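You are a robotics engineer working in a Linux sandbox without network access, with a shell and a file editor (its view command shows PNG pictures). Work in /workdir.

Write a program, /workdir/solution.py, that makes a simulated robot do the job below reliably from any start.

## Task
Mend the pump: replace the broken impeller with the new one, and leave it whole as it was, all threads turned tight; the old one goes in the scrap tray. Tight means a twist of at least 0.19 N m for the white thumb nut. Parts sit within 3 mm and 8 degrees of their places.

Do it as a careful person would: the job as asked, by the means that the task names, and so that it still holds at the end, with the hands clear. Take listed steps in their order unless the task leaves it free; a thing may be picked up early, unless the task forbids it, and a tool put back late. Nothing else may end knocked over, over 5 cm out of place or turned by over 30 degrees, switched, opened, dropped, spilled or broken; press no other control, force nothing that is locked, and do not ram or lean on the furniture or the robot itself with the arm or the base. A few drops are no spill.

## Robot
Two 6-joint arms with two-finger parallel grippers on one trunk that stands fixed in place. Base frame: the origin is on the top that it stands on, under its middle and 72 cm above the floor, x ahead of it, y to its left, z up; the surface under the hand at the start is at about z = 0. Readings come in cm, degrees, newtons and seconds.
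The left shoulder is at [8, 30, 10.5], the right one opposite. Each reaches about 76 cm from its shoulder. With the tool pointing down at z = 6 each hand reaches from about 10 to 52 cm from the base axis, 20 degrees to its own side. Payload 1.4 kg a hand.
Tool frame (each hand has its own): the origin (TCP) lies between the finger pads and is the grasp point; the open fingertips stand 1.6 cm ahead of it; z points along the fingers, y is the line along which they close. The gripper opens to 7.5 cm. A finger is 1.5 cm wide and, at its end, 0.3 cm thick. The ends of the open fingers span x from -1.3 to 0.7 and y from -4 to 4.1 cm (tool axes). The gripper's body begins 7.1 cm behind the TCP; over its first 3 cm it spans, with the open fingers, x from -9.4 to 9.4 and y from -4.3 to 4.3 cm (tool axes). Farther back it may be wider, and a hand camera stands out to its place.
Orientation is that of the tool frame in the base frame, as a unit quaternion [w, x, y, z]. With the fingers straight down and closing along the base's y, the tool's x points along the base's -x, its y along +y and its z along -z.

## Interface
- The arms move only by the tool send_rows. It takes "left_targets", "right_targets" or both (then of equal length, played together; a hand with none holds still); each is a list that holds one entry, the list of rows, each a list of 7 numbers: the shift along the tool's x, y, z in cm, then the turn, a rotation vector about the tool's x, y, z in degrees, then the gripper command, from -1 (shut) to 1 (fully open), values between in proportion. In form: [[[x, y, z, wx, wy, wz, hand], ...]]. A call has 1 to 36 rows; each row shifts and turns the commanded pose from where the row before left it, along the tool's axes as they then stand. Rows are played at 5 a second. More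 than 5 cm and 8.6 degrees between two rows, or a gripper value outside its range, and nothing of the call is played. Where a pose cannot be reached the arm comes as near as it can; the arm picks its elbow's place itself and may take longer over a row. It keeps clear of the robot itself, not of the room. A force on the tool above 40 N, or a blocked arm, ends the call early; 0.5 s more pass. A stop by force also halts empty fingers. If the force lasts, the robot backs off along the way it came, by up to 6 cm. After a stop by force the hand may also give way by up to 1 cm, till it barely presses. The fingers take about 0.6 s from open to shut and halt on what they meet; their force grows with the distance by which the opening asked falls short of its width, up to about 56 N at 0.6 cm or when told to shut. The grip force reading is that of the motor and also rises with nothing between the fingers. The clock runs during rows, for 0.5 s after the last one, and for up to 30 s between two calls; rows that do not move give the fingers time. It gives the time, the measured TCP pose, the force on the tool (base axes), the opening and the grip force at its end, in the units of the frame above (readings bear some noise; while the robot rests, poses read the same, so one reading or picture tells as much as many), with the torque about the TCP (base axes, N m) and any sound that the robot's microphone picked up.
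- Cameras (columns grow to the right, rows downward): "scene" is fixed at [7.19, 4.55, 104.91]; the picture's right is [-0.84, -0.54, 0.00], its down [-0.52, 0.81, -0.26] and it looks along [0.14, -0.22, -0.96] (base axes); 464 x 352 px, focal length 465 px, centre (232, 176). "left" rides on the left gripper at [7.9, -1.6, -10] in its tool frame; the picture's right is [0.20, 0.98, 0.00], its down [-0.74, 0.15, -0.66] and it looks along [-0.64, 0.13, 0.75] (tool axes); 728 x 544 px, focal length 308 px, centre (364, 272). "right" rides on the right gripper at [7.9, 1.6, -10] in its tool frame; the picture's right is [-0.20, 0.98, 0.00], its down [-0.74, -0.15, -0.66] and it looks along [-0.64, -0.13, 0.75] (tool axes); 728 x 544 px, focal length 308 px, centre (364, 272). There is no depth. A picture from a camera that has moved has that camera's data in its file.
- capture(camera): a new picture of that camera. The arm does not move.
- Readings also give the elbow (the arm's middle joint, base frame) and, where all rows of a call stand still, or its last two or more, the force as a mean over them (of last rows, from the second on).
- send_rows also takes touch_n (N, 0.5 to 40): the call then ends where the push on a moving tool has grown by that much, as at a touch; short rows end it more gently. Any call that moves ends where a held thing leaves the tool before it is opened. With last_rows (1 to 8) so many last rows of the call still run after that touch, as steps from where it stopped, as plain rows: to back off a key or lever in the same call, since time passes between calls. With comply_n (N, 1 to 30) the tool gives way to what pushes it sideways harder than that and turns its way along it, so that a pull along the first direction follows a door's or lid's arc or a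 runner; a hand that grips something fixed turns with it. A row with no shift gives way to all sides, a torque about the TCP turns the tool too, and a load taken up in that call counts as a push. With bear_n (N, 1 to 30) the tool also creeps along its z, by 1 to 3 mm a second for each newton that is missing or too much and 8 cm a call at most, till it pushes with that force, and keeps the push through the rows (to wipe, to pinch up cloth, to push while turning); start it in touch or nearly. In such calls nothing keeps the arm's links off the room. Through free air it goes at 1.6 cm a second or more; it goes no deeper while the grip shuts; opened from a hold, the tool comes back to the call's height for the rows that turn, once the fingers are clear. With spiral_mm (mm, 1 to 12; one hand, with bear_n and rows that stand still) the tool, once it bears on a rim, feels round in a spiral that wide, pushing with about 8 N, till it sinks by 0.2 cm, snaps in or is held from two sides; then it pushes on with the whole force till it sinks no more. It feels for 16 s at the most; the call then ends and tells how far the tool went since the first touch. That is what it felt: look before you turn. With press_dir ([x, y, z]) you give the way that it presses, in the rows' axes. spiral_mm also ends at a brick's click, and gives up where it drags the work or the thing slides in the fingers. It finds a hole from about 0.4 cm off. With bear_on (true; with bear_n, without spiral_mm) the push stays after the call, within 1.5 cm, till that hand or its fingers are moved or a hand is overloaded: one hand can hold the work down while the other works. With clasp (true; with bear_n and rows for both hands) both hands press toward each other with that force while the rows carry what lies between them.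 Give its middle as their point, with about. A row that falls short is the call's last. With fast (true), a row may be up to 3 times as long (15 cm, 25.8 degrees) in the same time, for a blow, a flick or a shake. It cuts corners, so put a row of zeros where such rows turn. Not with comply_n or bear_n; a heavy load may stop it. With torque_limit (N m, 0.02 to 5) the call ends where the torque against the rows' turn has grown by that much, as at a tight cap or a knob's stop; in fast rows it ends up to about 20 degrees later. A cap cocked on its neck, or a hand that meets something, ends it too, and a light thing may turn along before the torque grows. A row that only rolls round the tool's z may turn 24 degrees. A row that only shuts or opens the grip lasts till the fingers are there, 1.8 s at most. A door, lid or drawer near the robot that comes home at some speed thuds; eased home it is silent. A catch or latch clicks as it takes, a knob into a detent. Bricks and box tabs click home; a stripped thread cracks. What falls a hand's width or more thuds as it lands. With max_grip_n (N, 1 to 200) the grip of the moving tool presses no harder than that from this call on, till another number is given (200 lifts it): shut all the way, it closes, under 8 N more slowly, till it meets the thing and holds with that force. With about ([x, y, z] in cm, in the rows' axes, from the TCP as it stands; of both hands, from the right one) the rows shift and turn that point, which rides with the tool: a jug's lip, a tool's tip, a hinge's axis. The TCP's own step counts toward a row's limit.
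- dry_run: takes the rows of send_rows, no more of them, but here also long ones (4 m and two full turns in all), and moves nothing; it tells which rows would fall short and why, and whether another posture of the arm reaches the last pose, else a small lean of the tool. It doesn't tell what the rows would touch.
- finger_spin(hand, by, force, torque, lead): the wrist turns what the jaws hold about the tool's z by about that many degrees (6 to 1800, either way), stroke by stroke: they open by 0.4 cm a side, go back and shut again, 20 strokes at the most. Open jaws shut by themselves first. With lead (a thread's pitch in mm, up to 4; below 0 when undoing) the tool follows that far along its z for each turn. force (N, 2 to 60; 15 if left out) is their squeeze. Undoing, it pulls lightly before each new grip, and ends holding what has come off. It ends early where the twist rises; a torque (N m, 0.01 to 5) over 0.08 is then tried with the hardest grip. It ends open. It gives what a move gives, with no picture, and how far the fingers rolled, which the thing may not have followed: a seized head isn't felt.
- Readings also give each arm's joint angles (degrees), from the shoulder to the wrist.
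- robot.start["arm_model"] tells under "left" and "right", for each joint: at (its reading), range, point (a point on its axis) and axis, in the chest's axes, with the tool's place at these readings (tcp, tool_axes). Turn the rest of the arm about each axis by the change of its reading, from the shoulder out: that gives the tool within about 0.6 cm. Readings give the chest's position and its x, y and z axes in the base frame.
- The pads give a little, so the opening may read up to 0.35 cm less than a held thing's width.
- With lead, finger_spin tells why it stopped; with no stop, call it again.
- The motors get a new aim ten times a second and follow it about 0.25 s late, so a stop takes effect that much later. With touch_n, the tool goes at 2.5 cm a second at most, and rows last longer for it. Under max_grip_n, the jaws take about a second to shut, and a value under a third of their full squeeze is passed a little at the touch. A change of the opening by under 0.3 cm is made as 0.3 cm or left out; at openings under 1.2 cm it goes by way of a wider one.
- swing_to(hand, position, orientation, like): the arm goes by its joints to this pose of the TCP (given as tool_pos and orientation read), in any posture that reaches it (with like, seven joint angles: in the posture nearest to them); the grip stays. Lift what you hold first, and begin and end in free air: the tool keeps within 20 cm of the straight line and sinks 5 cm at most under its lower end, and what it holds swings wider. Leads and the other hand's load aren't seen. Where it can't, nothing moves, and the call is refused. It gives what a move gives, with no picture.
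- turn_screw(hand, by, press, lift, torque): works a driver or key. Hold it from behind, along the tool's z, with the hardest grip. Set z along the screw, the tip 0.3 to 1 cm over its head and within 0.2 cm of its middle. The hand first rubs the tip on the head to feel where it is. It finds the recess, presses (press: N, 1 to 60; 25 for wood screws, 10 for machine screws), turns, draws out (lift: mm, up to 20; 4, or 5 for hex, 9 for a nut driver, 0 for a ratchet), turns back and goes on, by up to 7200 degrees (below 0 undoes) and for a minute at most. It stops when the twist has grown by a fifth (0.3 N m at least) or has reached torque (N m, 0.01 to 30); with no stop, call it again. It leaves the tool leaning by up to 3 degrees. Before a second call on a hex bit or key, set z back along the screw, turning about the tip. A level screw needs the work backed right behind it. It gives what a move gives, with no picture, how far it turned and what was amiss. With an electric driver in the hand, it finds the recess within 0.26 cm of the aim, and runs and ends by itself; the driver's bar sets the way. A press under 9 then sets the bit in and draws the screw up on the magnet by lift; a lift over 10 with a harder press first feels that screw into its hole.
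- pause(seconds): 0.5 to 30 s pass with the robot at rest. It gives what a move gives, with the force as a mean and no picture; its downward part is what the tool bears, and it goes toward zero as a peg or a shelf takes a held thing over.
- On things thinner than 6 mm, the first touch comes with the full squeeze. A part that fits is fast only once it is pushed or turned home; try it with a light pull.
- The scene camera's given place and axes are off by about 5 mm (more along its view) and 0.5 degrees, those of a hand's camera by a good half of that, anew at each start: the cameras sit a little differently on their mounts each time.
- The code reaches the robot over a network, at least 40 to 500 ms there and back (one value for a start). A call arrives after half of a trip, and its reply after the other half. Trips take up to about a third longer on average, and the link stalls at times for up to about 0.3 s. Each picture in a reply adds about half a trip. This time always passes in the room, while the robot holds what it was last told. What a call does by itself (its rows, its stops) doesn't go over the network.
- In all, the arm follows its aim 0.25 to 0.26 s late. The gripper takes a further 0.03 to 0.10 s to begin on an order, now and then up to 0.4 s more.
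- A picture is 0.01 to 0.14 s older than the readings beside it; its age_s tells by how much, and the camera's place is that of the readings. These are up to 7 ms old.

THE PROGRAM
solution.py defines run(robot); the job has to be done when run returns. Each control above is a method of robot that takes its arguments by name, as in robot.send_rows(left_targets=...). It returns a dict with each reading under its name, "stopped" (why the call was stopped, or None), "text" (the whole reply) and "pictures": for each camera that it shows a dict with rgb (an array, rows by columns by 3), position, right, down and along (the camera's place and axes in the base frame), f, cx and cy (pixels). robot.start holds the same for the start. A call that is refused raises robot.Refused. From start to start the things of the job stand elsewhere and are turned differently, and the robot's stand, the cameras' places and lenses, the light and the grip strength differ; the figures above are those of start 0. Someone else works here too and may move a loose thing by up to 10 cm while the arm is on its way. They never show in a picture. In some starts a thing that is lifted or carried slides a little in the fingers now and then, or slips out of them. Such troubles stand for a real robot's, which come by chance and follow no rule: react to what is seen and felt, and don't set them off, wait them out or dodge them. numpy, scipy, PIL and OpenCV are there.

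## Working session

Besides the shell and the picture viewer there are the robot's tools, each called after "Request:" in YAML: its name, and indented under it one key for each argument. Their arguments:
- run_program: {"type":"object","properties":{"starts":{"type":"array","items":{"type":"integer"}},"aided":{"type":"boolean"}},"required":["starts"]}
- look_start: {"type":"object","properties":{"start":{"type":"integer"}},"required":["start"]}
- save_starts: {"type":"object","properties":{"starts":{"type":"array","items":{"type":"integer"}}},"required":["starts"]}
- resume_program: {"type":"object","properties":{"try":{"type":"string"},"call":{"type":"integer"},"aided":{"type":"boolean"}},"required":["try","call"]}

Start 0 reads:
clock: 0.0
left_tool_pos: [39.6, 29.99, 10.8]
left_orientation: [0.474, -0.006, 0.881, 0.001]
left_force: [0.4, 1.0, 0.4]
left_wrist_torque: [0.02, 0.03, 0.02]
left_finger_gap: 7.5
left_finger_force: 0.0
left_joint angles: [0.2, -22.8, 0.0, 143.0, 3.2, 90.6, 0.7]
left_elbow: [-2.2, 30.01, 34.79]
right_tool_pos: [39.96, -29.66, 13.07]
right_orientation: [0.003, 0.004, 1.0, 0.004]
right_force: [-0.7, 0.1, 0.0]
right_wrist_torque: [-0.01, -0.01, -0.01]
right_finger_gap: 7.5
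right_finger_force: 0.1
right_joint angles: [0.2, 24.8, 0.0, 72.9, 81.8, 89.5, 0.7]
right_elbow: [19.1, -29.89, 34.5]
chest position: [0.01, 0.01, 10.51]
chest axes: [[1.0, 0.0, 0.0], [0.0, 1.0, 0.0], [0.0, 0.0, 1.0]]
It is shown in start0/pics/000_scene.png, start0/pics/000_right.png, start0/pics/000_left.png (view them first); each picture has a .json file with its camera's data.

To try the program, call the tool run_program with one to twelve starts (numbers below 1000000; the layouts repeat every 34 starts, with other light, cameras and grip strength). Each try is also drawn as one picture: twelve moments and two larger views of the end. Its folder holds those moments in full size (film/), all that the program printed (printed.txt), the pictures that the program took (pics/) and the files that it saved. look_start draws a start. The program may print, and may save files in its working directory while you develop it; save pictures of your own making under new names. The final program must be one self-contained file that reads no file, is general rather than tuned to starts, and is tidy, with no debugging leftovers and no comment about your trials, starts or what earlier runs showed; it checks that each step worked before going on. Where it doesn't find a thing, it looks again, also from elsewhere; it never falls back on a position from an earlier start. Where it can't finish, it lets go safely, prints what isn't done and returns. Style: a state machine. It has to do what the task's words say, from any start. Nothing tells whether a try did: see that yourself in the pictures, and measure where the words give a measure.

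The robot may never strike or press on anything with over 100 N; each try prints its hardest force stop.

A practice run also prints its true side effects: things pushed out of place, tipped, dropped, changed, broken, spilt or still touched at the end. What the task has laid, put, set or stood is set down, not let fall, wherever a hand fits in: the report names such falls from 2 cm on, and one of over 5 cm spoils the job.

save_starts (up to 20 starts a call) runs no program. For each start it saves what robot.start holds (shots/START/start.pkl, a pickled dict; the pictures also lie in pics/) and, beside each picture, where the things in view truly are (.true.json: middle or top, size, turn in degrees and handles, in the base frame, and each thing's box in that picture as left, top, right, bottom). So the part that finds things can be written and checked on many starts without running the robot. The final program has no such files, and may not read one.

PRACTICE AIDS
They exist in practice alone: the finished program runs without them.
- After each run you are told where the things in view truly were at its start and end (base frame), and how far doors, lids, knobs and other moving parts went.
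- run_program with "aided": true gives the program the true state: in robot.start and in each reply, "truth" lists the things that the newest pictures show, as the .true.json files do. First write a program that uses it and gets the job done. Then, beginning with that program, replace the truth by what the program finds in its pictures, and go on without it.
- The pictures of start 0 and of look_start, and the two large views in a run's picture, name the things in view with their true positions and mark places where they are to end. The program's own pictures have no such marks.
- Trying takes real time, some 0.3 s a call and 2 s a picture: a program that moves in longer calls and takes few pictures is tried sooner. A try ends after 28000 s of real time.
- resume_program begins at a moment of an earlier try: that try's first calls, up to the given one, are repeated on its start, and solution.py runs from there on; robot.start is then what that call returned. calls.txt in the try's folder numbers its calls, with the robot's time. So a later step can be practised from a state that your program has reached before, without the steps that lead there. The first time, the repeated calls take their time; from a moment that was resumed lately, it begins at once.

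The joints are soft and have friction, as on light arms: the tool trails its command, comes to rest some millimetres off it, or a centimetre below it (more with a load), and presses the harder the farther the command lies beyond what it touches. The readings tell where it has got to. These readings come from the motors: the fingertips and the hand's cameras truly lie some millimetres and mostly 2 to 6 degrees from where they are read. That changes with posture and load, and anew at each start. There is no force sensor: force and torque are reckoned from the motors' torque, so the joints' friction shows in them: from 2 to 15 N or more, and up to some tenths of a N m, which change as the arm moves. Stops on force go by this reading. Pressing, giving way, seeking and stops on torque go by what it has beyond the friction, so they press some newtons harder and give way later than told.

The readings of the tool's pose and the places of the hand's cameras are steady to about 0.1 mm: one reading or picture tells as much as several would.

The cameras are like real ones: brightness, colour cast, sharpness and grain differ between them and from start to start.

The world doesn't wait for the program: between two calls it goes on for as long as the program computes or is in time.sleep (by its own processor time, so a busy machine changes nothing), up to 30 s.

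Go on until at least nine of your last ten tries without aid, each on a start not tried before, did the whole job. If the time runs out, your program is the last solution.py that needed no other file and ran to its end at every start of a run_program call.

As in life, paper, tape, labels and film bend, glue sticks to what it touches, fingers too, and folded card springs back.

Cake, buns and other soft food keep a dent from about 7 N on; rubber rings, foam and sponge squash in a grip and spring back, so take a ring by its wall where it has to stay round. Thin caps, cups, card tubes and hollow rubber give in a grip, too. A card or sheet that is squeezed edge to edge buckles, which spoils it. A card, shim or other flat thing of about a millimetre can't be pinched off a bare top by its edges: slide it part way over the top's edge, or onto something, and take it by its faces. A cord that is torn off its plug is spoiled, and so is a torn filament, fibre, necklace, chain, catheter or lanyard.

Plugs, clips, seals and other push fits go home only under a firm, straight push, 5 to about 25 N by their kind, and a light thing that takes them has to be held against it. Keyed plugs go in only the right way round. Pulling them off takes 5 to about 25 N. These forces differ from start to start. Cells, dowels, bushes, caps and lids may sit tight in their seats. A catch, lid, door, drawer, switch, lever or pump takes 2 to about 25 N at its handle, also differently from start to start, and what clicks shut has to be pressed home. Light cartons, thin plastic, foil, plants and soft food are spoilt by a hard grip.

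```bash
cd /workdir; ls -laR . | head -50; cat start0/pics/*.json; nproc; free -g; python3 -c "import cv2, scipy, numpy; print(cv2.__version__, scipy.__version__, numpy.__version__)"; pip list 2>/dev/null
```

```text
.:
total 16
drwxr-xr-x  4 agent agent 4096 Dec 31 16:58 .
drwxr-xr-x 22 root  root  4096 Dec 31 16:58 ..
drwxr-xr-x  2 agent agent 4096 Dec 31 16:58 pics
drwxr-xr-x  3 agent agent 4096 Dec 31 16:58 start0

./pics:
total 8
drwxr-xr-x 2 agent agent 4096 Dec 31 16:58 .
drwxr-xr-x 4 agent agent 4096 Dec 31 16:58 ..

./start0:
total 12
drwxr-xr-x 3 agent agent 4096 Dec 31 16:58 .
drwxr-xr-x 4 agent agent 4096 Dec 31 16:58 ..
drwxr-xr-x 2 agent agent 4096 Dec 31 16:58 pics

./start0/pics:
total 1184
drwxr-xr-x 2 agent agent   4096 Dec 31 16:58 .
drwxr-xr-x 3 agent agent   4096 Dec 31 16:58 ..
-rw-r--r-- 1 agent agent    194 Jan  1  1970 000_left.json
-rw-r--r-- 1 agent agent 471814 Jan  1  1970 000_left.png
-rw-r--r-- 1 agent agent    197 Jan  1  1970 000_right.json
-rw-r--r-- 1 agent agent 424749 Jan  1  1970 000_right.png
-rw-r--r-- 1 agent agent    194 Jan  1  1970 000_scene.json
-rw-r--r-- 1 agent agent 289552 Jan  1  1970 000_scene.png
{"position": [26.93, 28.15, 9.75], "right": [-0.123, 0.9772, -0.1735], "down": [-0.1418, 0.1559, 0.9776], "along": [0.9822, 0.1448, 0.1194], "f": 308.5, "cx": 364.0, "cy": 272.0, "age_s": 0.022}{"position": [32.12, -28.04, 23.08], "right": [0.2114, 0.9773, 0.0104], "down": [0.7329, -0.1656, 0.6599], "along": [0.6466, -0.1319, -0.7513], "f": 308.5, "cx": 364.0, "cy": 272.0, "age_s": 0.044}{"position": [7.19, 4.55, 104.91], "right": [-0.8394, -0.5435, 0.0], "down": [-0.5243, 0.8099, -0.263], "along": [0.1429, -0.2208, -0.9648], "f": 465.3, "cx": 232.0, "cy": 176.0, "age_s": 0.083}2
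               total        used        free      shared  buff/cache   available
Mem:               3           0           3           0           0           3
Swap:              0           0           0
4.12.0 1.16.1 2.3.5
```

View /workdir/start0/pics/000_scene.png

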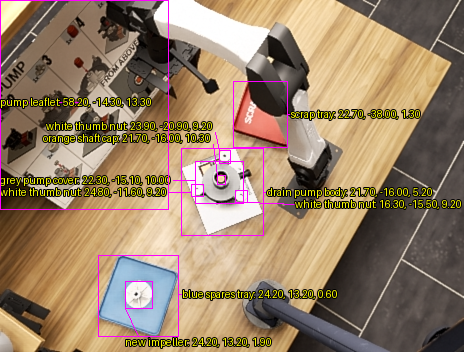

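View /workdir/start0/pics/000_right.png

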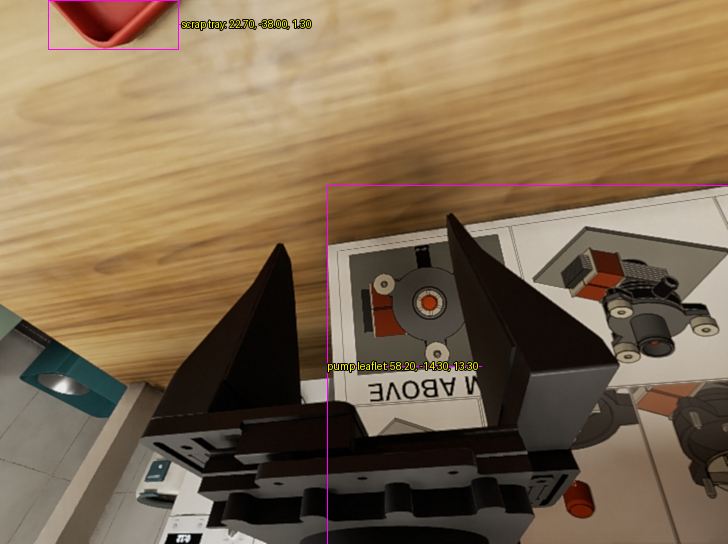

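View /workdir/start0/pics/000_left.png

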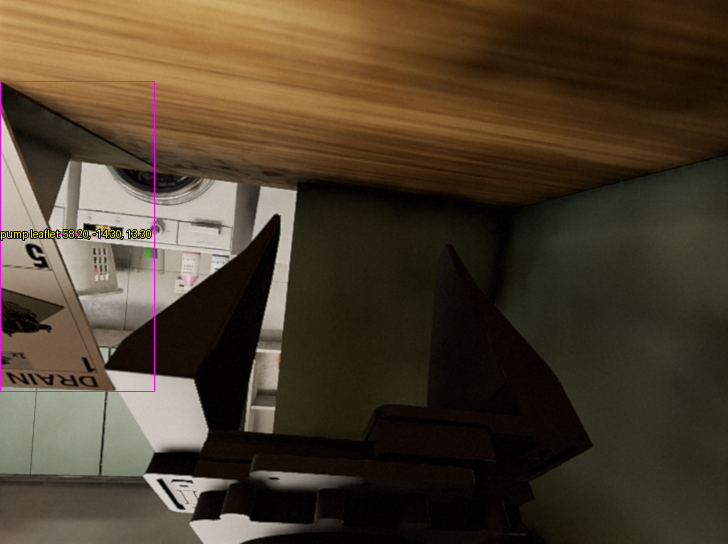

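Request:
save_starts:
  starts: [0,1,2,3,4,5,6,7,8,9,10,11,12,13,14,15,16,17,18,19]

```text
shots/0: start.pkl, pics/000_scene.true.json, pics/000_right.true.json, pics/000_left.true.json
shots/1: start.pkl, pics/000_scene.true.json, pics/000_right.true.json, pics/000_left.true.json
shots/2: start.pkl, pics/000_scene.true.json, pics/000_right.true.json, pics/000_left.true.json
shots/3: start.pkl, pics/000_scene.true.json, pics/000_right.true.json, pics/000_left.true.json
shots/4: start.pkl, pics/000_scene.true.json, pics/000_right.true.json, pics/000_left.true.json
shots/5: start.pkl, pics/000_scene.true.json, pics/000_right.true.json, pics/000_left.true.json
shots/6: start.pkl, pics/000_scene.true.json, pics/000_right.true.json, pics/000_left.true.json
shots/7: start.pkl, pics/000_scene.true.json, pics/000_right.true.json, pics/000_left.true.json
shots/8: start.pkl, pics/000_scene.true.json, pics/000_right.true.json, pics/000_left.true.json
shots/9: start.pkl, pics/000_scene.true.json, pics/000_right.true.json, pics/000_left.true.json
shots/10: start.pkl, pics/000_scene.true.json, pics/000_right.true.json, pics/000_left.true.json
shots/11: start.pkl, pics/000_scene.true.json, pics/000_right.true.json, pics/000_left.true.json
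shots/12: start.pkl, pics/000_scene.true.json, pics/000_right.true.json, pics/000_left.true.json
shots/13: start.pkl, pics/000_scene.true.json, pics/000_right.true.json, pics/000_left.true.json
shots/14: start.pkl, pics/000_scene.true.json, pics/000_right.true.json, pics/000_left.true.json
shots/15: start.pkl, pics/000_scene.true.json, pics/000_right.true.json, pics/000_left.true.json
shots/16: start.pkl, pics/000_scene.true.json, pics/000_right.true.json, pics/000_left.true.json
shots/17: start.pkl, pics/000_scene.true.json, pics/000_right.true.json, pics/000_left.true.json
shots/18: start.pkl, pics/000_scene.true.json, pics/000_right.true.json, pics/000_left.true.json
shots/19: start.pkl, pics/000_scene.true.json, pics/000_right.true.json, pics/000_left.true.json
```

Request:
look_start:
  start: 1

```text
clock: 0.0
left_tool_pos: [30.14, 24.12, 13.68]
left_orientation: [0.003, 0.004, 1.0, -0.005]
left_force: [0.3, 0.0, 0.1]
left_wrist_torque: [0.03, -0.03, -0.01]
left_finger_gap: 7.5
left_finger_force: 0.1
left_joint angles: [11.4, 3.8, 0.0, 98.0, 77.8, 89.5, 10.9]
left_elbow: [9.7, 29.31, 36.79]
right_tool_pos: [40.0, -29.7, 13.06]
right_orientation: [0.004, 0.005, 1.0, 0.004]
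right_force: [-0.2, -0.7, 0.9]
right_wrist_torque: [0.0, 0.02, -0.01]
right_finger_gap: 7.5
right_finger_force: 0.0
right_joint angles: [0.2, 24.9, 0.0, 72.7, 81.9, 89.5, 0.8]
right_elbow: [19.1, -30.0, 34.51]
chest position: [0.01, 0.0, 10.5]
chest axes: [[1.0, 0.0, 0.0], [0.0, 1.0, 0.0], [0.0, 0.0, 1.0]]
pictures: runs/002_start1/pics/000_scene.png, runs/002_start1/pics/000_right.png, runs/002_start1/pics/000_left.png
```

```bash
cd /workdir; cat shots/0/pics/000_scene.true.json; echo; python3 -c "
import pickle
d=pickle.load(open('shots/0/start.pkl','rb'))
for k,v in d.items():
    if k=='pictures':
        for c,p in v.items(): print(c,{a:(b if a!='rgb' else b.shape) for a,b in p.items()})
    else: print(k,repr(v))
"; ls shots/0/pics
```

```text
{"time_s": 0.0, "things": [{"name": "drain pump body", "centre": [21.7, -16.0, 5.2], "size": [17.0, 13.6, 10.3], "yaw": -35.0, "tilt": 0, "foot_top_z": [0.0, 10.3], "box": [181, 148, 263, 235]}, {"name": "new impeller", "centre": [24.2, 13.2, 1.9], "size": [5.8, 5.8, 3.0], "yaw": -74.0, "tilt": 0, "foot_top_z": [0.4, 3.4], "box": [125, 281, 152, 308]}, {"name": "grey pump cover", "centre": [22.3, -15.1, 10.0], "size": [11.8, 10.4, 4.2], "yaw": -35.0, "tilt": 0, "foot_top_z": [7.9, 12.1], "box": [195, 161, 243, 203]}, {"name": "orange shaft cap", "centre": [21.7, -16.0, 10.3], "size": [1.7, 1.7, 1.5], "yaw": -35.0, "tilt": 0, "foot_top_z": [9.5, 11.0], "box": [217, 175, 225, 184]}, {"name": "white thumb nut", "centre": [24.8, -11.6, 9.2], "size": [2.5, 2.5, 1.5], "yaw": -35.0, "tilt": 0, "foot_top_z": [8.5, 10.0], "box": [191, 184, 203, 196]}, {"name": "white thumb nut", "centre": [16.3, -15.5, 9.2], "size": [2.5, 2.5, 1.5], "yaw": -35.0, "tilt": 0, "foot_top_z": [8.5, 10.0], "box": [235, 190, 247, 202]}, {"name": "white thumb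 nut", "centre": [23.9, -20.9, 9.2], "size": [2.5, 2.5, 1.5], "yaw": -35.0, "tilt": 0, "foot_top_z": [8.5, 10.0], "box": [219, 150, 230, 163]}, {"name": "scrap tray", "centre": [22.7, -38.0, 1.3], "size": [14.0, 14.0, 2.5], "yaw": -75.0, "tilt": 0, "foot_top_z": [0.0, 2.5], "box": [233, 81, 287, 147]}, {"name": "pump leaflet", "centre": [58.2, -14.3, 13.3], "size": [42.0, 19.3, 26.5], "yaw": -92.0, "tilt": 0, "foot_top_z": [0.0, 26.5], "box": [0, 0, 168, 209]}, {"name": "blue spares tray", "centre": [24.2, 13.2, 0.6], "size": [14.0, 14.0, 1.2], "yaw": -74.0, "tilt": 0, "foot_top_z": [0.0, 1.2], "box": [98, 255, 178, 336]}]}
stopped None
text 'clock: 0.0\nleft_tool_pos: [39.6, 29.99, 10.8]\nleft_orientation: [0.474, -0.006, 0.881, 0.001]\nleft_force: [0.4, 1.0, 0.4]\nleft_wrist_torque: [0.02, 0.03, 0.02]\nleft_finger_gap: 7.5\nleft_finger_force: 0.0\nleft_joint angles: [0.2, -22.8, 0.0, 143.0, 3.2, 90.6, 0.7]\nleft_elbow: [-2.2, 30.01, 34.79]\nright_tool_pos: [39.96, -29.66, 13.07]\nright_orientation: [0.003, 0.004, 1.0, 0.004]\nright_force: [-0.7, 0.1, 0.0]\nright_wrist_torque: [-0.01, -0.01, -0.01]\nright_finger_gap: 7.5\nright_finger_force: 0.1\nright_joint angles: [0.2, 24.8, 0.0, 72.9, 81.8, 89.5, 0.7]\nright_elbow: [19.1, -29.89, 34.5]\nchest position: [0.01, 0.01, 10.51]\nchest axes: [[1.0, 0.0, 0.0], [0.0, 1.0, 0.0], [0.0, 0.0, 1.0]]'
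clock 0.0
left_tool_pos [39.6, 29.99, 10.8]
left_orientation [0.474, -0.006, 0.881, 0.001]
left_force [0.4, 1.0, 0.4]
left_wrist_torque [0.02, 0.03, 0.02]
left_finger_gap 7.5
left_finger_force 0.0
left_joint angles [0.2, -22.8, 0.0, 143.0, 3.2, 90.6, 0.7]
left_elbow [-2.2, 30.01, 34.79]
right_tool_pos [39.96, -29.66, 13.07]
right_orientation [0.003, 0.004, 1.0, 0.004]
right_force [-0.7, 0.1, 0.0]
right_wrist_torque [-0.01, -0.01, -0.01]
right_finger_gap 7.5
right_finger_force 0.1
right_joint angles [0.2, 24.8, 0.0, 72.9, 81.8, 89.5, 0.7]
right_elbow [19.1, -29.89, 34.5]
chest position [0.01, 0.01, 10.51]
chest axes [[1.0, 0.0, 0.0], [0.0, 1.0, 0.0], [0.0, 0.0, 1.0]]
scene {'position': array([  7.19,   4.55, 104.91]), 'right': array([-0.8394, -0.5435,  0.    ]), 'down': array([-0.5243,  0.8099, -0.263 ]), 'along': array([ 0.1429, -0.2208, -0.9648]), 'f': 465.3, 'cx': 232.0, 'cy': 176.0, 'age_s': 0.083, 'rgb': (352, 464, 3)}
right {'position': array([ 32.12, -28.04,  23.08]), 'right': array([0.2114, 0.9773, 0.0104]), 'down': array([ 0.7329, -0.1656,  0.6599]), 'along': array([ 0.6466, -0.1319, -0.7513]), 'f': 308.5, 'cx': 364.0, 'cy': 272.0, 'age_s': 0.044, 'rgb': (544, 728, 3)}
left {'position': array([26.93, 28.15,  9.75]), 'right': array([-0.123 ,  0.9772, -0.1735]), 'down': array([-0.1418,  0.1559,  0.9776]), 'along': array([0.9822, 0.1448, 0.1194]), 'f': 308.5, 'cx': 364.0, 'cy': 272.0, 'age_s': 0.022, 'rgb': (544, 728, 3)}
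arm_model {'left': {'at': [0.22, -22.8, 0.01, 143.01, 3.22, 90.59, 0.73], 'range': [[-148.0, 173.0], [-88.0, 118.0], [0.0, 0.0], [2.0, 175.0], [-88.0, 88.0], [2.0, 178.0], [-118.0, 118.0]], 'point': [[6.0, 30.0, -4.09], [8.0, 29.99, 0.0], [8.0, 29.99, 0.0], [-2.23, 30.03, 24.34], [21.96, 29.94, 17.2], [30.31, 29.91, 16.42], [31.08, 29.94, 11.18]], 'axis': [[0.0, 0.0, -1.0], [0.0038, 1.0, 0.0], [0.0, 0.0, 0.0], [0.0038, 1.0, 0.0], [0.0038, 1.0, 0.0], [0.5509, -0.0021, 0.8346], [-0.8346, -0.0071, 0.5508]], 'slides': [False, False, False, False, False, False, False], 'tcp': [39.59, 29.99, 0.29], 'tool_axes': [[-0.5508, -0.0107, -0.8346], [-0.0118, 0.9999, -0.005], [0.8346, 0.0071, -0.5508]]}, 'right': {'at': [0.24, 24.83, 0.0, 72.87, 81.85, 89.49, 0.71], 'range': [[-148.0, 173.0], [-88.0, 118.0], [0.0, 0.0], [2.0, 175.0], [-88.0, 88.0], [2.0, 178.0], [-118.0, 118.0]], 'point': [[6.0, -30.0, -4.09], [8.0, -29.99, 0.0], [8.0, -29.99, 0.0], [19.09, -29.94, 23.96], [44.17, -29.84, 26.63], [48.18, -29.83, 19.26], [44.26, -29.81, 15.7]], 'axis': [[0.0, 0.0, 1.0], [-0.0041, 1.0, 0.0], [0.0, 0.0, 0.0], [-0.0041, 1.0, 0.0], [-0.0041, 1.0, 0.0], [-1.0, -0.0041, -0.0079], [0.0079, 0.009, -0.9999]], 'slides': [False, False, False, False, False, False, False], 'tcp': [39.96, -29.66, 2.57], 'tool_axes': [[-0.9999, 0.0083, -0.0078], [0.0082, 0.9999, 0.009], [0.0079, 0.009, -0.9999]]}}
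000_left.json
000_left.png
000_left.true.json
000_right.json
000_right.png
000_right.true.json
000_scene.json
000_scene.png
000_scene.true.json
```

```bash
cd /workdir; python3 -c "
from PIL import Image
import numpy as np
ims=[Image.open(f'shots/{i}/pics/000_scene.png').convert('RGB') for i in range(20)]
print([i.size for i in ims])
for k in range(2):
    W=Image.new('RGB',(464*4,352*3))
    for j,im in enumerate(ims[k*10:k*10+10]): W.paste(im,((j%4)*464,(j//4)*352))
    W.save(f'pics/m{k}.png')
"
```

```text
[(464, 352), (464, 352), (464, 352), (464, 352), (464, 352), (464, 352), (464, 352), (464, 352), (464, 352), (464, 352), (464, 352), (464, 352), (464, 352), (464, 352), (464, 352), (464, 352), (464, 352), (464, 352), (464, 352), (464, 352)]
```

View /workdir/pics/m0.png

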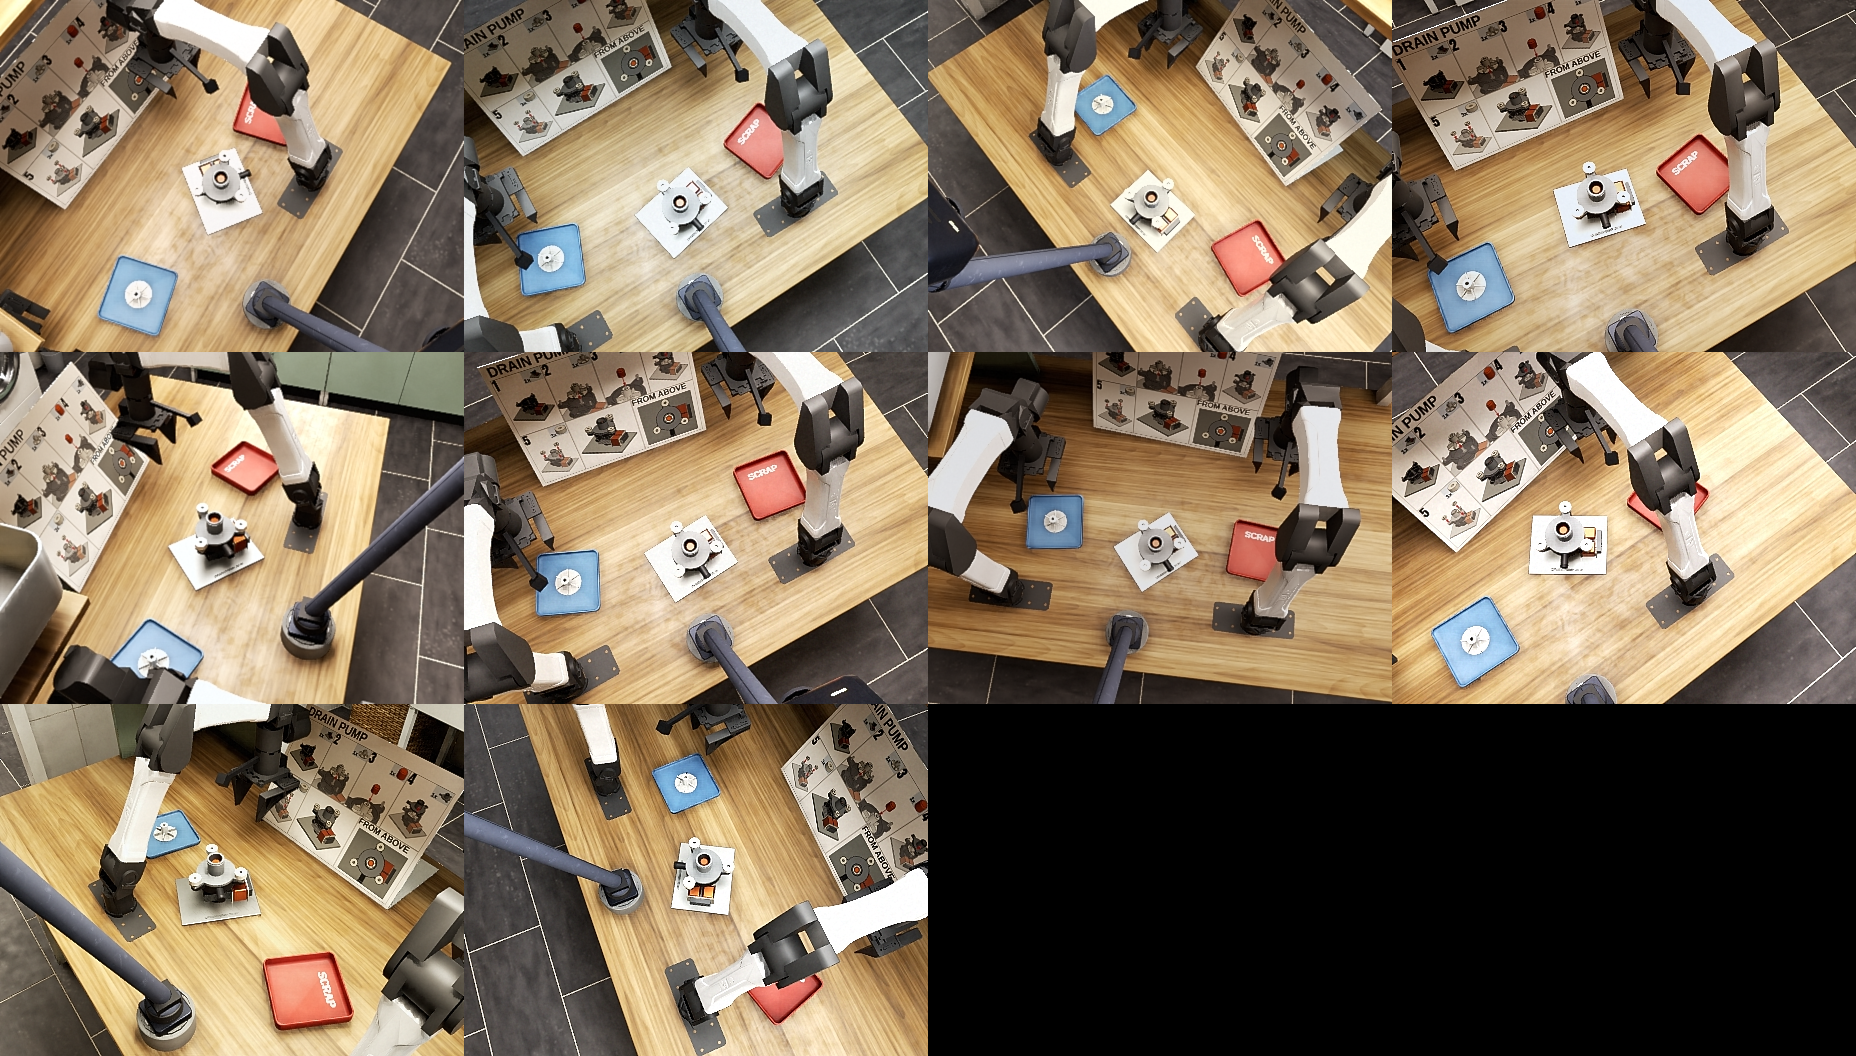

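View /workdir/pics/m1.png

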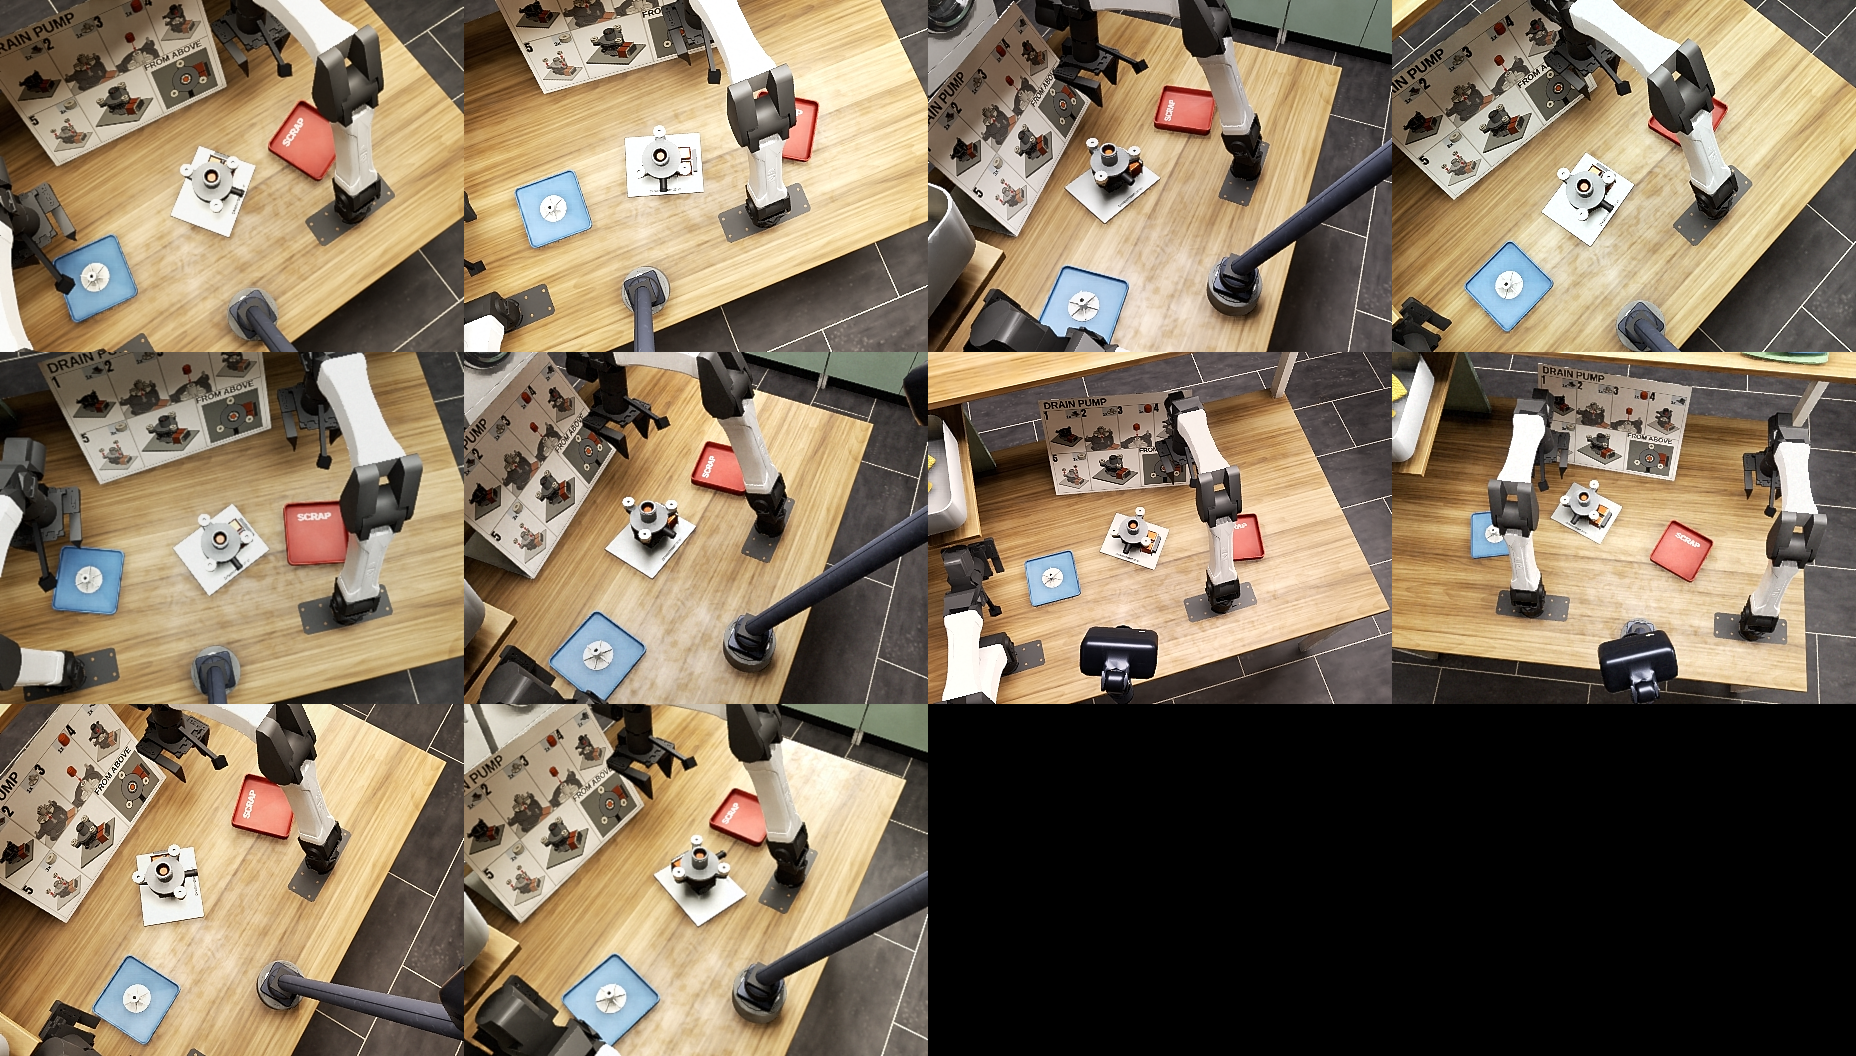

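Request:
save_starts:
  starts: [20,21,22,23,24,25,26,27,28,29,30,31,32,33,34,35]

```text
shots/20: start.pkl, pics/000_scene.true.json, pics/000_right.true.json, pics/000_left.true.json
shots/21: start.pkl, pics/000_scene.true.json, pics/000_right.true.json, pics/000_left.true.json
shots/22: start.pkl, pics/000_scene.true.json, pics/000_right.true.json, pics/000_left.true.json
shots/23: start.pkl, pics/000_scene.true.json, pics/000_right.true.json, pics/000_left.true.json
shots/24: start.pkl, pics/000_scene.true.json, pics/000_right.true.json, pics/000_left.true.json
shots/25: start.pkl, pics/000_scene.true.json, pics/000_right.true.json, pics/000_left.true.json
shots/26: start.pkl, pics/000_scene.true.json, pics/000_right.true.json, pics/000_left.true.json
shots/27: start.pkl, pics/000_scene.true.json, pics/000_right.true.json, pics/000_left.true.json
shots/28: start.pkl, pics/000_scene.true.json, pics/000_right.true.json, pics/000_left.true.json
shots/29: start.pkl, pics/000_scene.true.json, pics/000_right.true.json, pics/000_left.true.json
shots/30: start.pkl, pics/000_scene.true.json, pics/000_right.true.json, pics/000_left.true.json
shots/31: start.pkl, pics/000_scene.true.json, pics/000_right.true.json, pics/000_left.true.json
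shots/32: start.pkl, pics/000_scene.true.json, pics/000_right.true.json, pics/000_left.true.json
shots/33: start.pkl, pics/000_scene.true.json, pics/000_right.true.json, pics/000_left.true.json
shots/34: start.pkl, pics/000_scene.true.json, pics/000_right.true.json, pics/000_left.true.json
shots/35: start.pkl, pics/000_scene.true.json, pics/000_right.true.json, pics/000_left.true.json
```

```bash
cd /workdir; python3 -c "
import json,pickle,numpy as np
for i in range(36):
    T={}
    for c in ['scene','left','right']:
        for t in json.load(open(f'shots/{i}/pics/000_{c}.true.json'))['things']:
            T[(t['name'],tuple(t['centre']))]=t
    d=pickle.load(open(f'shots/{i}/start.pkl','rb'))
    g=lambda n:[t for (k,_),t in T.items() if k==n]
    s=f'{i:2d} '
    for n in ['drain pump body','new impeller','scrap tray','pump leaflet']:
        for t in g(n): s+=f\"{n[:5]} {t['centre'][0]:.1f},{t['centre'][1]:.1f} y{t['yaw']:.0f} | \"
    b=g('drain pump body')[0]
    s+=' nuts '+' '.join('%.0f'%((np.degrees(np.arctan2(t['centre'][1]-b['centre'][1],t['centre'][0]-b['centre'][0]))-b['yaw'])%360) for t in g('white thumb nut'))
    s+=' L'+str([round(x) for x in d['left_tool_pos']])+' R'+str([round(x) for x in d['right_tool_pos']])
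    print(s)
    if i in(0,1,17): print(sorted(set((k,tuple(t['size'])) for (k,_),t in T.items())))
"
```

```text
 0 drain 21.7,-16.0 y-35 | new i 24.2,13.2 y-74 | scrap 22.7,-38.0 y-75 | pump  58.2,-14.3 y-92 |  nuts 90 210 329 L[40, 30, 11] R[40, -30, 13]
[('blue spares tray', (14.0, 14.0, 1.2)), ('drain pump body', (17.0, 13.6, 10.3)), ('grey pump cover', (11.8, 10.4, 4.2)), ('new impeller', (5.8, 5.8, 3.0)), ('orange shaft cap', (1.7, 1.7, 1.5)), ('pump leaflet', (42.0, 19.3, 26.5)), ('scrap tray', (14.0, 14.0, 2.5)), ('white thumb nut', (2.5, 2.5, 1.5))]Traceback (most recent call last):
  File "<string>", line 7, in <module>
    T[(t['name'],tuple(t['centre']))]=t
                       ~^^^^^^^^^^
KeyError: 'centre'
```

```bash
cd /workdir; python3 -c "
import json,pickle,numpy as np
for i in range(36):
    T={}
    for c in ['scene','left','right']:
        for t in json.load(open(f'shots/{i}/pics/000_{c}.true.json'))['things']:
            if 'centre' not in t: 
                if i<3: print(t)
                continue
            T[(t['name'],tuple(t['centre']))]=t
    d=pickle.load(open(f'shots/{i}/start.pkl','rb'))
    g=lambda n:[t for (k,_),t in T.items() if k==n]
    s=f'{i:2d} '
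    for n in ['drain pump body','new impeller','scrap tray','pump leaflet']:
        for t in g(n): s+=f\"{n[:5]} {t['centre'][0]:.1f},{t['centre'][1]:.1f} y{t['yaw']:.0f} | \"
    b=g('drain pump body')[0]
    s+=' nuts '+' '.join('%.0f'%((np.degrees(np.arctan2(t['centre'][1]-b['centre'][1],t['centre'][0]-b['centre'][0]))-b['yaw'])%360) for t in g('white thumb nut'))
    s+=' L'+str([round(x) for x in d['left_tool_pos']])+' R'+str([round(x) for x in d['right_tool_pos']])
    print(s)
    if i in(1,17): print(sorted(set((k,tuple(t['size'])) for (k,_),t in T.items())))
"
```

```text
 0 drain 21.7,-16.0 y-35 | new i 24.2,13.2 y-74 | scrap 22.7,-38.0 y-75 | pump  58.2,-14.3 y-92 |  nuts 90 210 329 L[40, 30, 11] R[40, -30, 13]
{'name': 'scrap tray', 'top': [22.5, -31.7, 0.4], 'size': [13.4, 13.4], 'yaw': -72.0}
{'name': 'scrap tray', 'top': [22.5, -31.7, 0.4], 'size': [13.4, 13.4], 'yaw': -72.0}
{'name': 'scrap tray', 'top': [22.5, -31.7, 0.4], 'size': [13.4, 13.4], 'yaw': -72.0}
 1 drain 18.2,-6.4 y-78 | new i 24.4,23.9 y-111 | scrap 22.5,-31.7 y-72 | pump  59.7,-2.0 y-88 |  nuts 90 210 330 L[30, 24, 14] R[40, -30, 13]
[('blue spares tray', (14.0, 14.0, 1.2)), ('broken impeller', (5.8, 5.8, 3.0)), ('drain pump body', (17.0, 13.6, 10.3)), ('grey pump cover', (11.8, 10.4, 4.2)), ('new impeller', (5.8, 5.8, 3.0)), ('orange shaft cap', (1.7, 1.7, 1.5)), ('pump leaflet', (42.0, 19.3, 26.5)), ('scrap tray', (14.0, 14.0, 2.5)), ('white thumb nut', (2.5, 2.5, 1.5))]
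{'name': 'scrap tray', 'top': [25.0, -21.9, 0.4], 'size': [13.4, 13.4], 'yaw': -102.0}
{'name': 'scrap tray', 'top': [25.0, -21.9, 0.4], 'size': [13.4, 13.4], 'yaw': -102.0}
{'name': 'scrap tray', 'top': [25.0, -21.9, 0.4], 'size': [13.4, 13.4], 'yaw': -102.0}
 2 drain 14.9,2.3 y-85 | new i 23.6,34.0 y-91 | scrap 25.0,-21.9 y-102 | pump  57.6,4.4 y-99 |  nuts 89 210 330 L[40, 30, 13] R[40, -30, 13]
 3 drain 26.7,-6.6 y-101 | new i 23.9,23.7 y-91 | scrap 22.9,-29.5 y-77 | pump  58.4,-3.6 y-92 |  nuts 90 210 331 L[30, 24, 13] R[40, -30, 13]
 4 drain 23.1,-13.9 y-132 | new i 25.8,14.2 y-107 | scrap 23.9,-41.5 y-112 | pump  57.5,-15.8 y-86 |  nuts 90 209 329 L[30, 30, 13] R[40, -30, 13]
 5 drain 17.7,-4.7 y-85 | new i 25.6,22.2 y-113 | scrap 24.4,-29.5 y-96 | pump  56.8,-3.5 y-97 |  nuts 90 210 331 L[30, 24, 14] R[40, -30, 13]
 6 drain 20.2,-4.4 y-51 | new i 24.9,22.0 y-83 | scrap 22.8,-29.8 y-96 | pump  59.7,-5.5 y-96 |  nuts 90 211 331 L[30, 24, 13] R[40, -30, 13]
 7 drain 29.8,-14.3 y-126 | new i 23.8,13.0 y-92 | scrap 25.5,-38.6 y-74 | pump  56.5,-11.7 y-78 |  nuts 90 210 329 L[30, 30, 13] R[40, -30, 13]
 8 drain 24.1,19.6 y-26 | new i 25.7,44.4 y-100 | scrap 23.9,-9.6 y-118 | pump  59.7,16.6 y-86 |  nuts 89 210 331 L[40, 30, 11] R[40, -30, 13]
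 9 drain 19.3,-3.6 y-120 | new i 25.1,22.3 y-88 | scrap 25.1,-32.2 y-74 | pump  58.3,-4.8 y-93 |  nuts 90 211 331 L[30, 24, 14] R[40, -30, 13]
10 drain 25.7,-7.7 y-54 | new i 24.0,22.6 y-99 | scrap 23.2,-31.6 y-69 | pump  56.7,-4.2 y-97 |  nuts 89 210 330 L[30, 24, 13] R[40, -30, 13]
11 drain 24.1,-13.2 y-108 | new i 23.9,13.0 y-92 | scrap 22.2,-41.2 y-123 | pump  57.0,-15.4 y-96 |  nuts 91 210 330 L[30, 30, 13] R[40, -30, 13]
12 drain 32.4,-14.6 y-112 | new i 24.9,13.6 y-84 | scrap 25.0,-41.9 y-79 | pump  56.5,-14.6 y-84 |  nuts 89 211 330 L[31, 30, 13] R[40, -30, 13]
13 drain 27.0,-11.5 y-81 | new i 25.7,13.4 y-89 | scrap 23.9,-41.2 y-79 | pump  56.2,-12.2 y-95 |  nuts 90 211 331 L[30, 30, 13] R[40, -30, 13]
14 drain 24.9,-6.7 y-65 | new i 24.7,23.0 y-108 | scrap 23.5,-28.2 y-100 | pump  57.8,-2.7 y-83 |  nuts 90 210 330 L[30, 24, 13] R[40, -30, 13]
15 drain 29.3,-15.1 y-100 | new i 26.0,13.8 y-102 | scrap 22.1,-41.3 y-83 | pump  58.6,-15.3 y-86 |  nuts 91 209 330 L[31, 30, 13] R[40, -30, 13]
16 drain 30.2,-11.6 y-125 | new i 25.5,13.7 y-91 | scrap 22.6,-40.6 y-100 | pump  57.0,-14.8 y-101 |  nuts 90 210 331 L[30, 30, 13] R[40, -30, 13]
17 drain 35.1,18.8 y-113 | new i 25.7,44.4 y-78 | scrap 25.8,-9.8 y-115 | pump  59.4,13.9 y-94 |  nuts 90 210 329 L[40, 30, 13] R[40, -30, 13]
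[('blue spares tray', (14.0, 14.0, 1.2)), ('drain pump body', (17.0, 13.6, 10.3)), ('grey pump cover', (11.8, 10.4, 4.2)), ('new impeller', (5.8, 5.8, 3.0)), ('orange shaft cap', (1.7, 1.7, 1.5)), ('pump leaflet', (42.0, 19.3, 26.5)), ('scrap tray', (14.0, 14.0, 2.5)), ('white thumb nut', (2.5, 2.5, 1.5))]
18 drain 32.5,-6.5 y-49 | new i 24.6,17.9 y-90 | scrap 23.5,-34.9 y-74 | pump  57.5,-8.0 y-88 |  nuts 90 210 330 L[31, 30, 13] R[40, -30, 13]
19 drain 22.6,-17.3 y-24 | new i 24.4,14.2 y-105 | scrap 22.3,-40.5 y-90 | pump  58.3,-11.9 y-95 |  nuts 91 210 330 L[30, 30, 13] R[40, -30, 13]
20 drain 20.9,-7.8 y-129 | new i 23.9,18.1 y-92 | scrap 21.9,-34.4 y-96 | pump  56.6,-8.6 y-94 |  nuts 90 209 329 L[31, 30, 13] R[40, -30, 13]
21 drain 21.3,-11.5 y-136 | new i 23.8,13.9 y-109 | scrap 24.8,-42.0 y-82 | pump  57.7,-13.9 y-92 |  nuts 90 211 330 L[31, 30, 13] R[40, -30, 13]
22 drain 18.1,-3.3 y-57 | new i 26.1,27.1 y-90 | scrap 23.3,-23.6 y-93 | pump  56.2,-0.7 y-94 |  nuts 91 210 330 L[40, 30, 13] R[40, -30, 13]
23 drain 22.1,-9.5 y-42 | new i 26.1,19.2 y-92 | scrap 25.8,-33.6 y-82 | pump  56.0,-7.1 y-83 |  nuts 90 209 330 L[30, 30, 13] R[40, -30, 13]
24 drain 30.6,-9.2 y-99 | new i 25.8,24.1 y-88 | scrap 24.9,-29.6 y-82 | pump  58.7,-5.4 y-89 |  nuts 90 209 329 L[30, 24, 13] R[40, -30, 13]
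25 drain 27.3,-12.8 y-90 | new i 24.1,13.9 y-106 | scrap 22.3,-40.5 y-60 | pump  59.7,-13.1 y-94 |  nuts 90 210 331 L[30, 30, 13] R[40, -30, 13]
26 drain 15.5,14.2 y-154 | new i 20.1,37.7 y-89 | scrap 18.9,-16.9 y-89 | pump  52.7,10.4 y-89 |  nuts 91 210 330 L[40, 30, 13] R[40, -30, 13]
27 drain 26.1,-7.8 y-44 | new i 26.2,24.4 y-97 | scrap 22.9,-31.5 y-97 | pump  59.2,-4.9 y-90 |  nuts 91 210 330 L[30, 24, 13] R[40, -30, 13]
28 drain 25.0,-5.0 y-42 | new i 25.5,24.4 y-86 | scrap 24.5,-29.4 y-77 | pump  59.6,-4.2 y-92 |  nuts 90 210 329 L[30, 24, 14] R[40, -30, 13]
29 drain 21.5,-5.2 y-83 | new i 23.4,23.0 y-118 | scrap 25.9,-29.1 y-59 | pump  57.3,-5.1 y-90 |  nuts 89 210 329 L[30, 24, 13] R[40, -30, 13]
30 drain 30.4,18.2 y-27 | new i 23.7,43.4 y-85 | scrap 24.4,-9.6 y-88 | pump  57.4,14.1 y-92 |  nuts 89 209 330 L[40, 30, 13] R[40, -30, 13]
31 drain 25.9,-4.2 y-88 | new i 25.2,23.3 y-77 | scrap 24.1,-28.2 y-73 | pump  58.4,-5.2 y-85 |  nuts 90 209 330 L[30, 24, 13] R[40, -30, 13]
32 drain 18.7,-9.8 y-146 | new i 25.3,14.6 y-102 | scrap 23.9,-41.1 y-86 | pump  58.6,-13.4 y-87 |  nuts 90 211 330 L[31, 30, 13] R[40, -30, 13]
33 drain 35.8,-16.1 y-84 | new i 23.3,13.3 y-94 | scrap 23.1,-39.4 y-125 | pump  56.5,-13.6 y-95 |  nuts 89 210 329 L[30, 30, 13] R[40, -30, 13]
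34 drain 21.7,-16.0 y-35 | scrap 22.7,-38.0 y-75 | pump  58.2,-14.3 y-92 |  nuts 90 210 329 L[40, 30, 11] R[40, -30, 13]
35 drain 18.2,-6.4 y-78 | new i 24.4,23.9 y-111 | scrap 22.5,-31.7 y-72 | pump  59.7,-2.0 y-88 |  nuts 90 210 330 L[30, 24, 14] R[40, -30, 13]
```

```bash
mkdir -p /workdir/dev; cd /workdir; cat > dev/base.py <<'EOF'
import numpy as np, pickle, json
from scipy.spatial.transform import Rotation as Rot
def q2R(q): return Rot.from_quat([q[1],q[2],q[3],q[0]]).as_matrix()
def R2q(R):
    q=Rot.from_matrix(R).as_quat(); return [q[3],q[0],q[1],q[2]]
def Rz(a): return Rot.from_euler('z',a,degrees=True).as_matrix()
def Ry(a): return Rot.from_euler('y',a,degrees=True).as_matrix()
def Rx(a): return Rot.from_euler('x',a,degrees=True).as_matrix()
DOWN=np.diag([-1.,1,-1])
def rows_between(p0,R0,p1,R1,g,step=4.0,ang=8.0,n=None):
    rv=Rot.from_matrix(R0.T@R1).as_rotvec()
    if n is None: n=int(max(1,np.ceil(np.linalg.norm(p1-p0)/step),np.ceil(np.degrees(np.linalg.norm(rv))/ang)))
    rows=[];R=R0
    for i in range(n):
        rows.append([*(R.T@(p1-p0)/n),*np.degrees(rv/n),g]); R=R@Rot.from_rotvec(rv/n).as_matrix()
    return [[float(x) for x in r] for r in rows]
def brief(r,h):
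    return f"t={r['clock']} p={r[h+'_tool_pos']} q={r[h+'_orientation']} F={r[h+'_force']} T={r[h+'_wrist_torque']} gap={r[h+'_finger_gap']} gf={r[h+'_finger_force']} J={r[h+'_joint angles']} stop={r['stopped']}"
EOF
cat dev/base.py > solution.py; cat >> solution.py <<'EOF'
def run(robot):
    s=robot.start
    print(s.keys()); print(s['truth'])
    print([m for m in dir(robot) if not m.startswith('_')])
    h='right'
    st={'r':s}
    def go(p,R,g=1):
        r=st['r']; p0=np.array(r[h+'_tool_pos']);R0=q2R(r[h+'_orientation'])
        rows=rows_between(p0,R0,np.array(p,float),R,g)
        r=robot.send_rows(**{h+'_targets':[rows]}); st['r']=r
        print('want',p,np.round(R2q(R),3)); print(brief(r,h), list(r['pictures']))
        return r
    r=go([36,-29,28],DOWN); print(r['text']); print(r.keys())
    for y in (-22,-8):
        go([42,y,33],Ry(-45)@DOWN)
        r=robot.capture(camera=h)
    print(r['text']); print(r.keys())
    go([32,-16,28],DOWN)
    robot.capture(camera=h)
    go([25,-16,22],DOWN)
    robot.capture(camera=h)
    go([21.7,-16,17],DOWN)
    robot.capture(camera=h)
    go([21.7,-16,17],Rz(80)@DOWN)
    robot.capture(camera=h)
    go([21.7,-16,17],Rz(130)@DOWN)
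    robot.capture(camera=h)
    for i in range(2):
        r=robot.send_rows(right_targets=[[[0,0,0,0,0,0,1]]]); print(brief(r,h))
EOF
```

```text
(no output)
```

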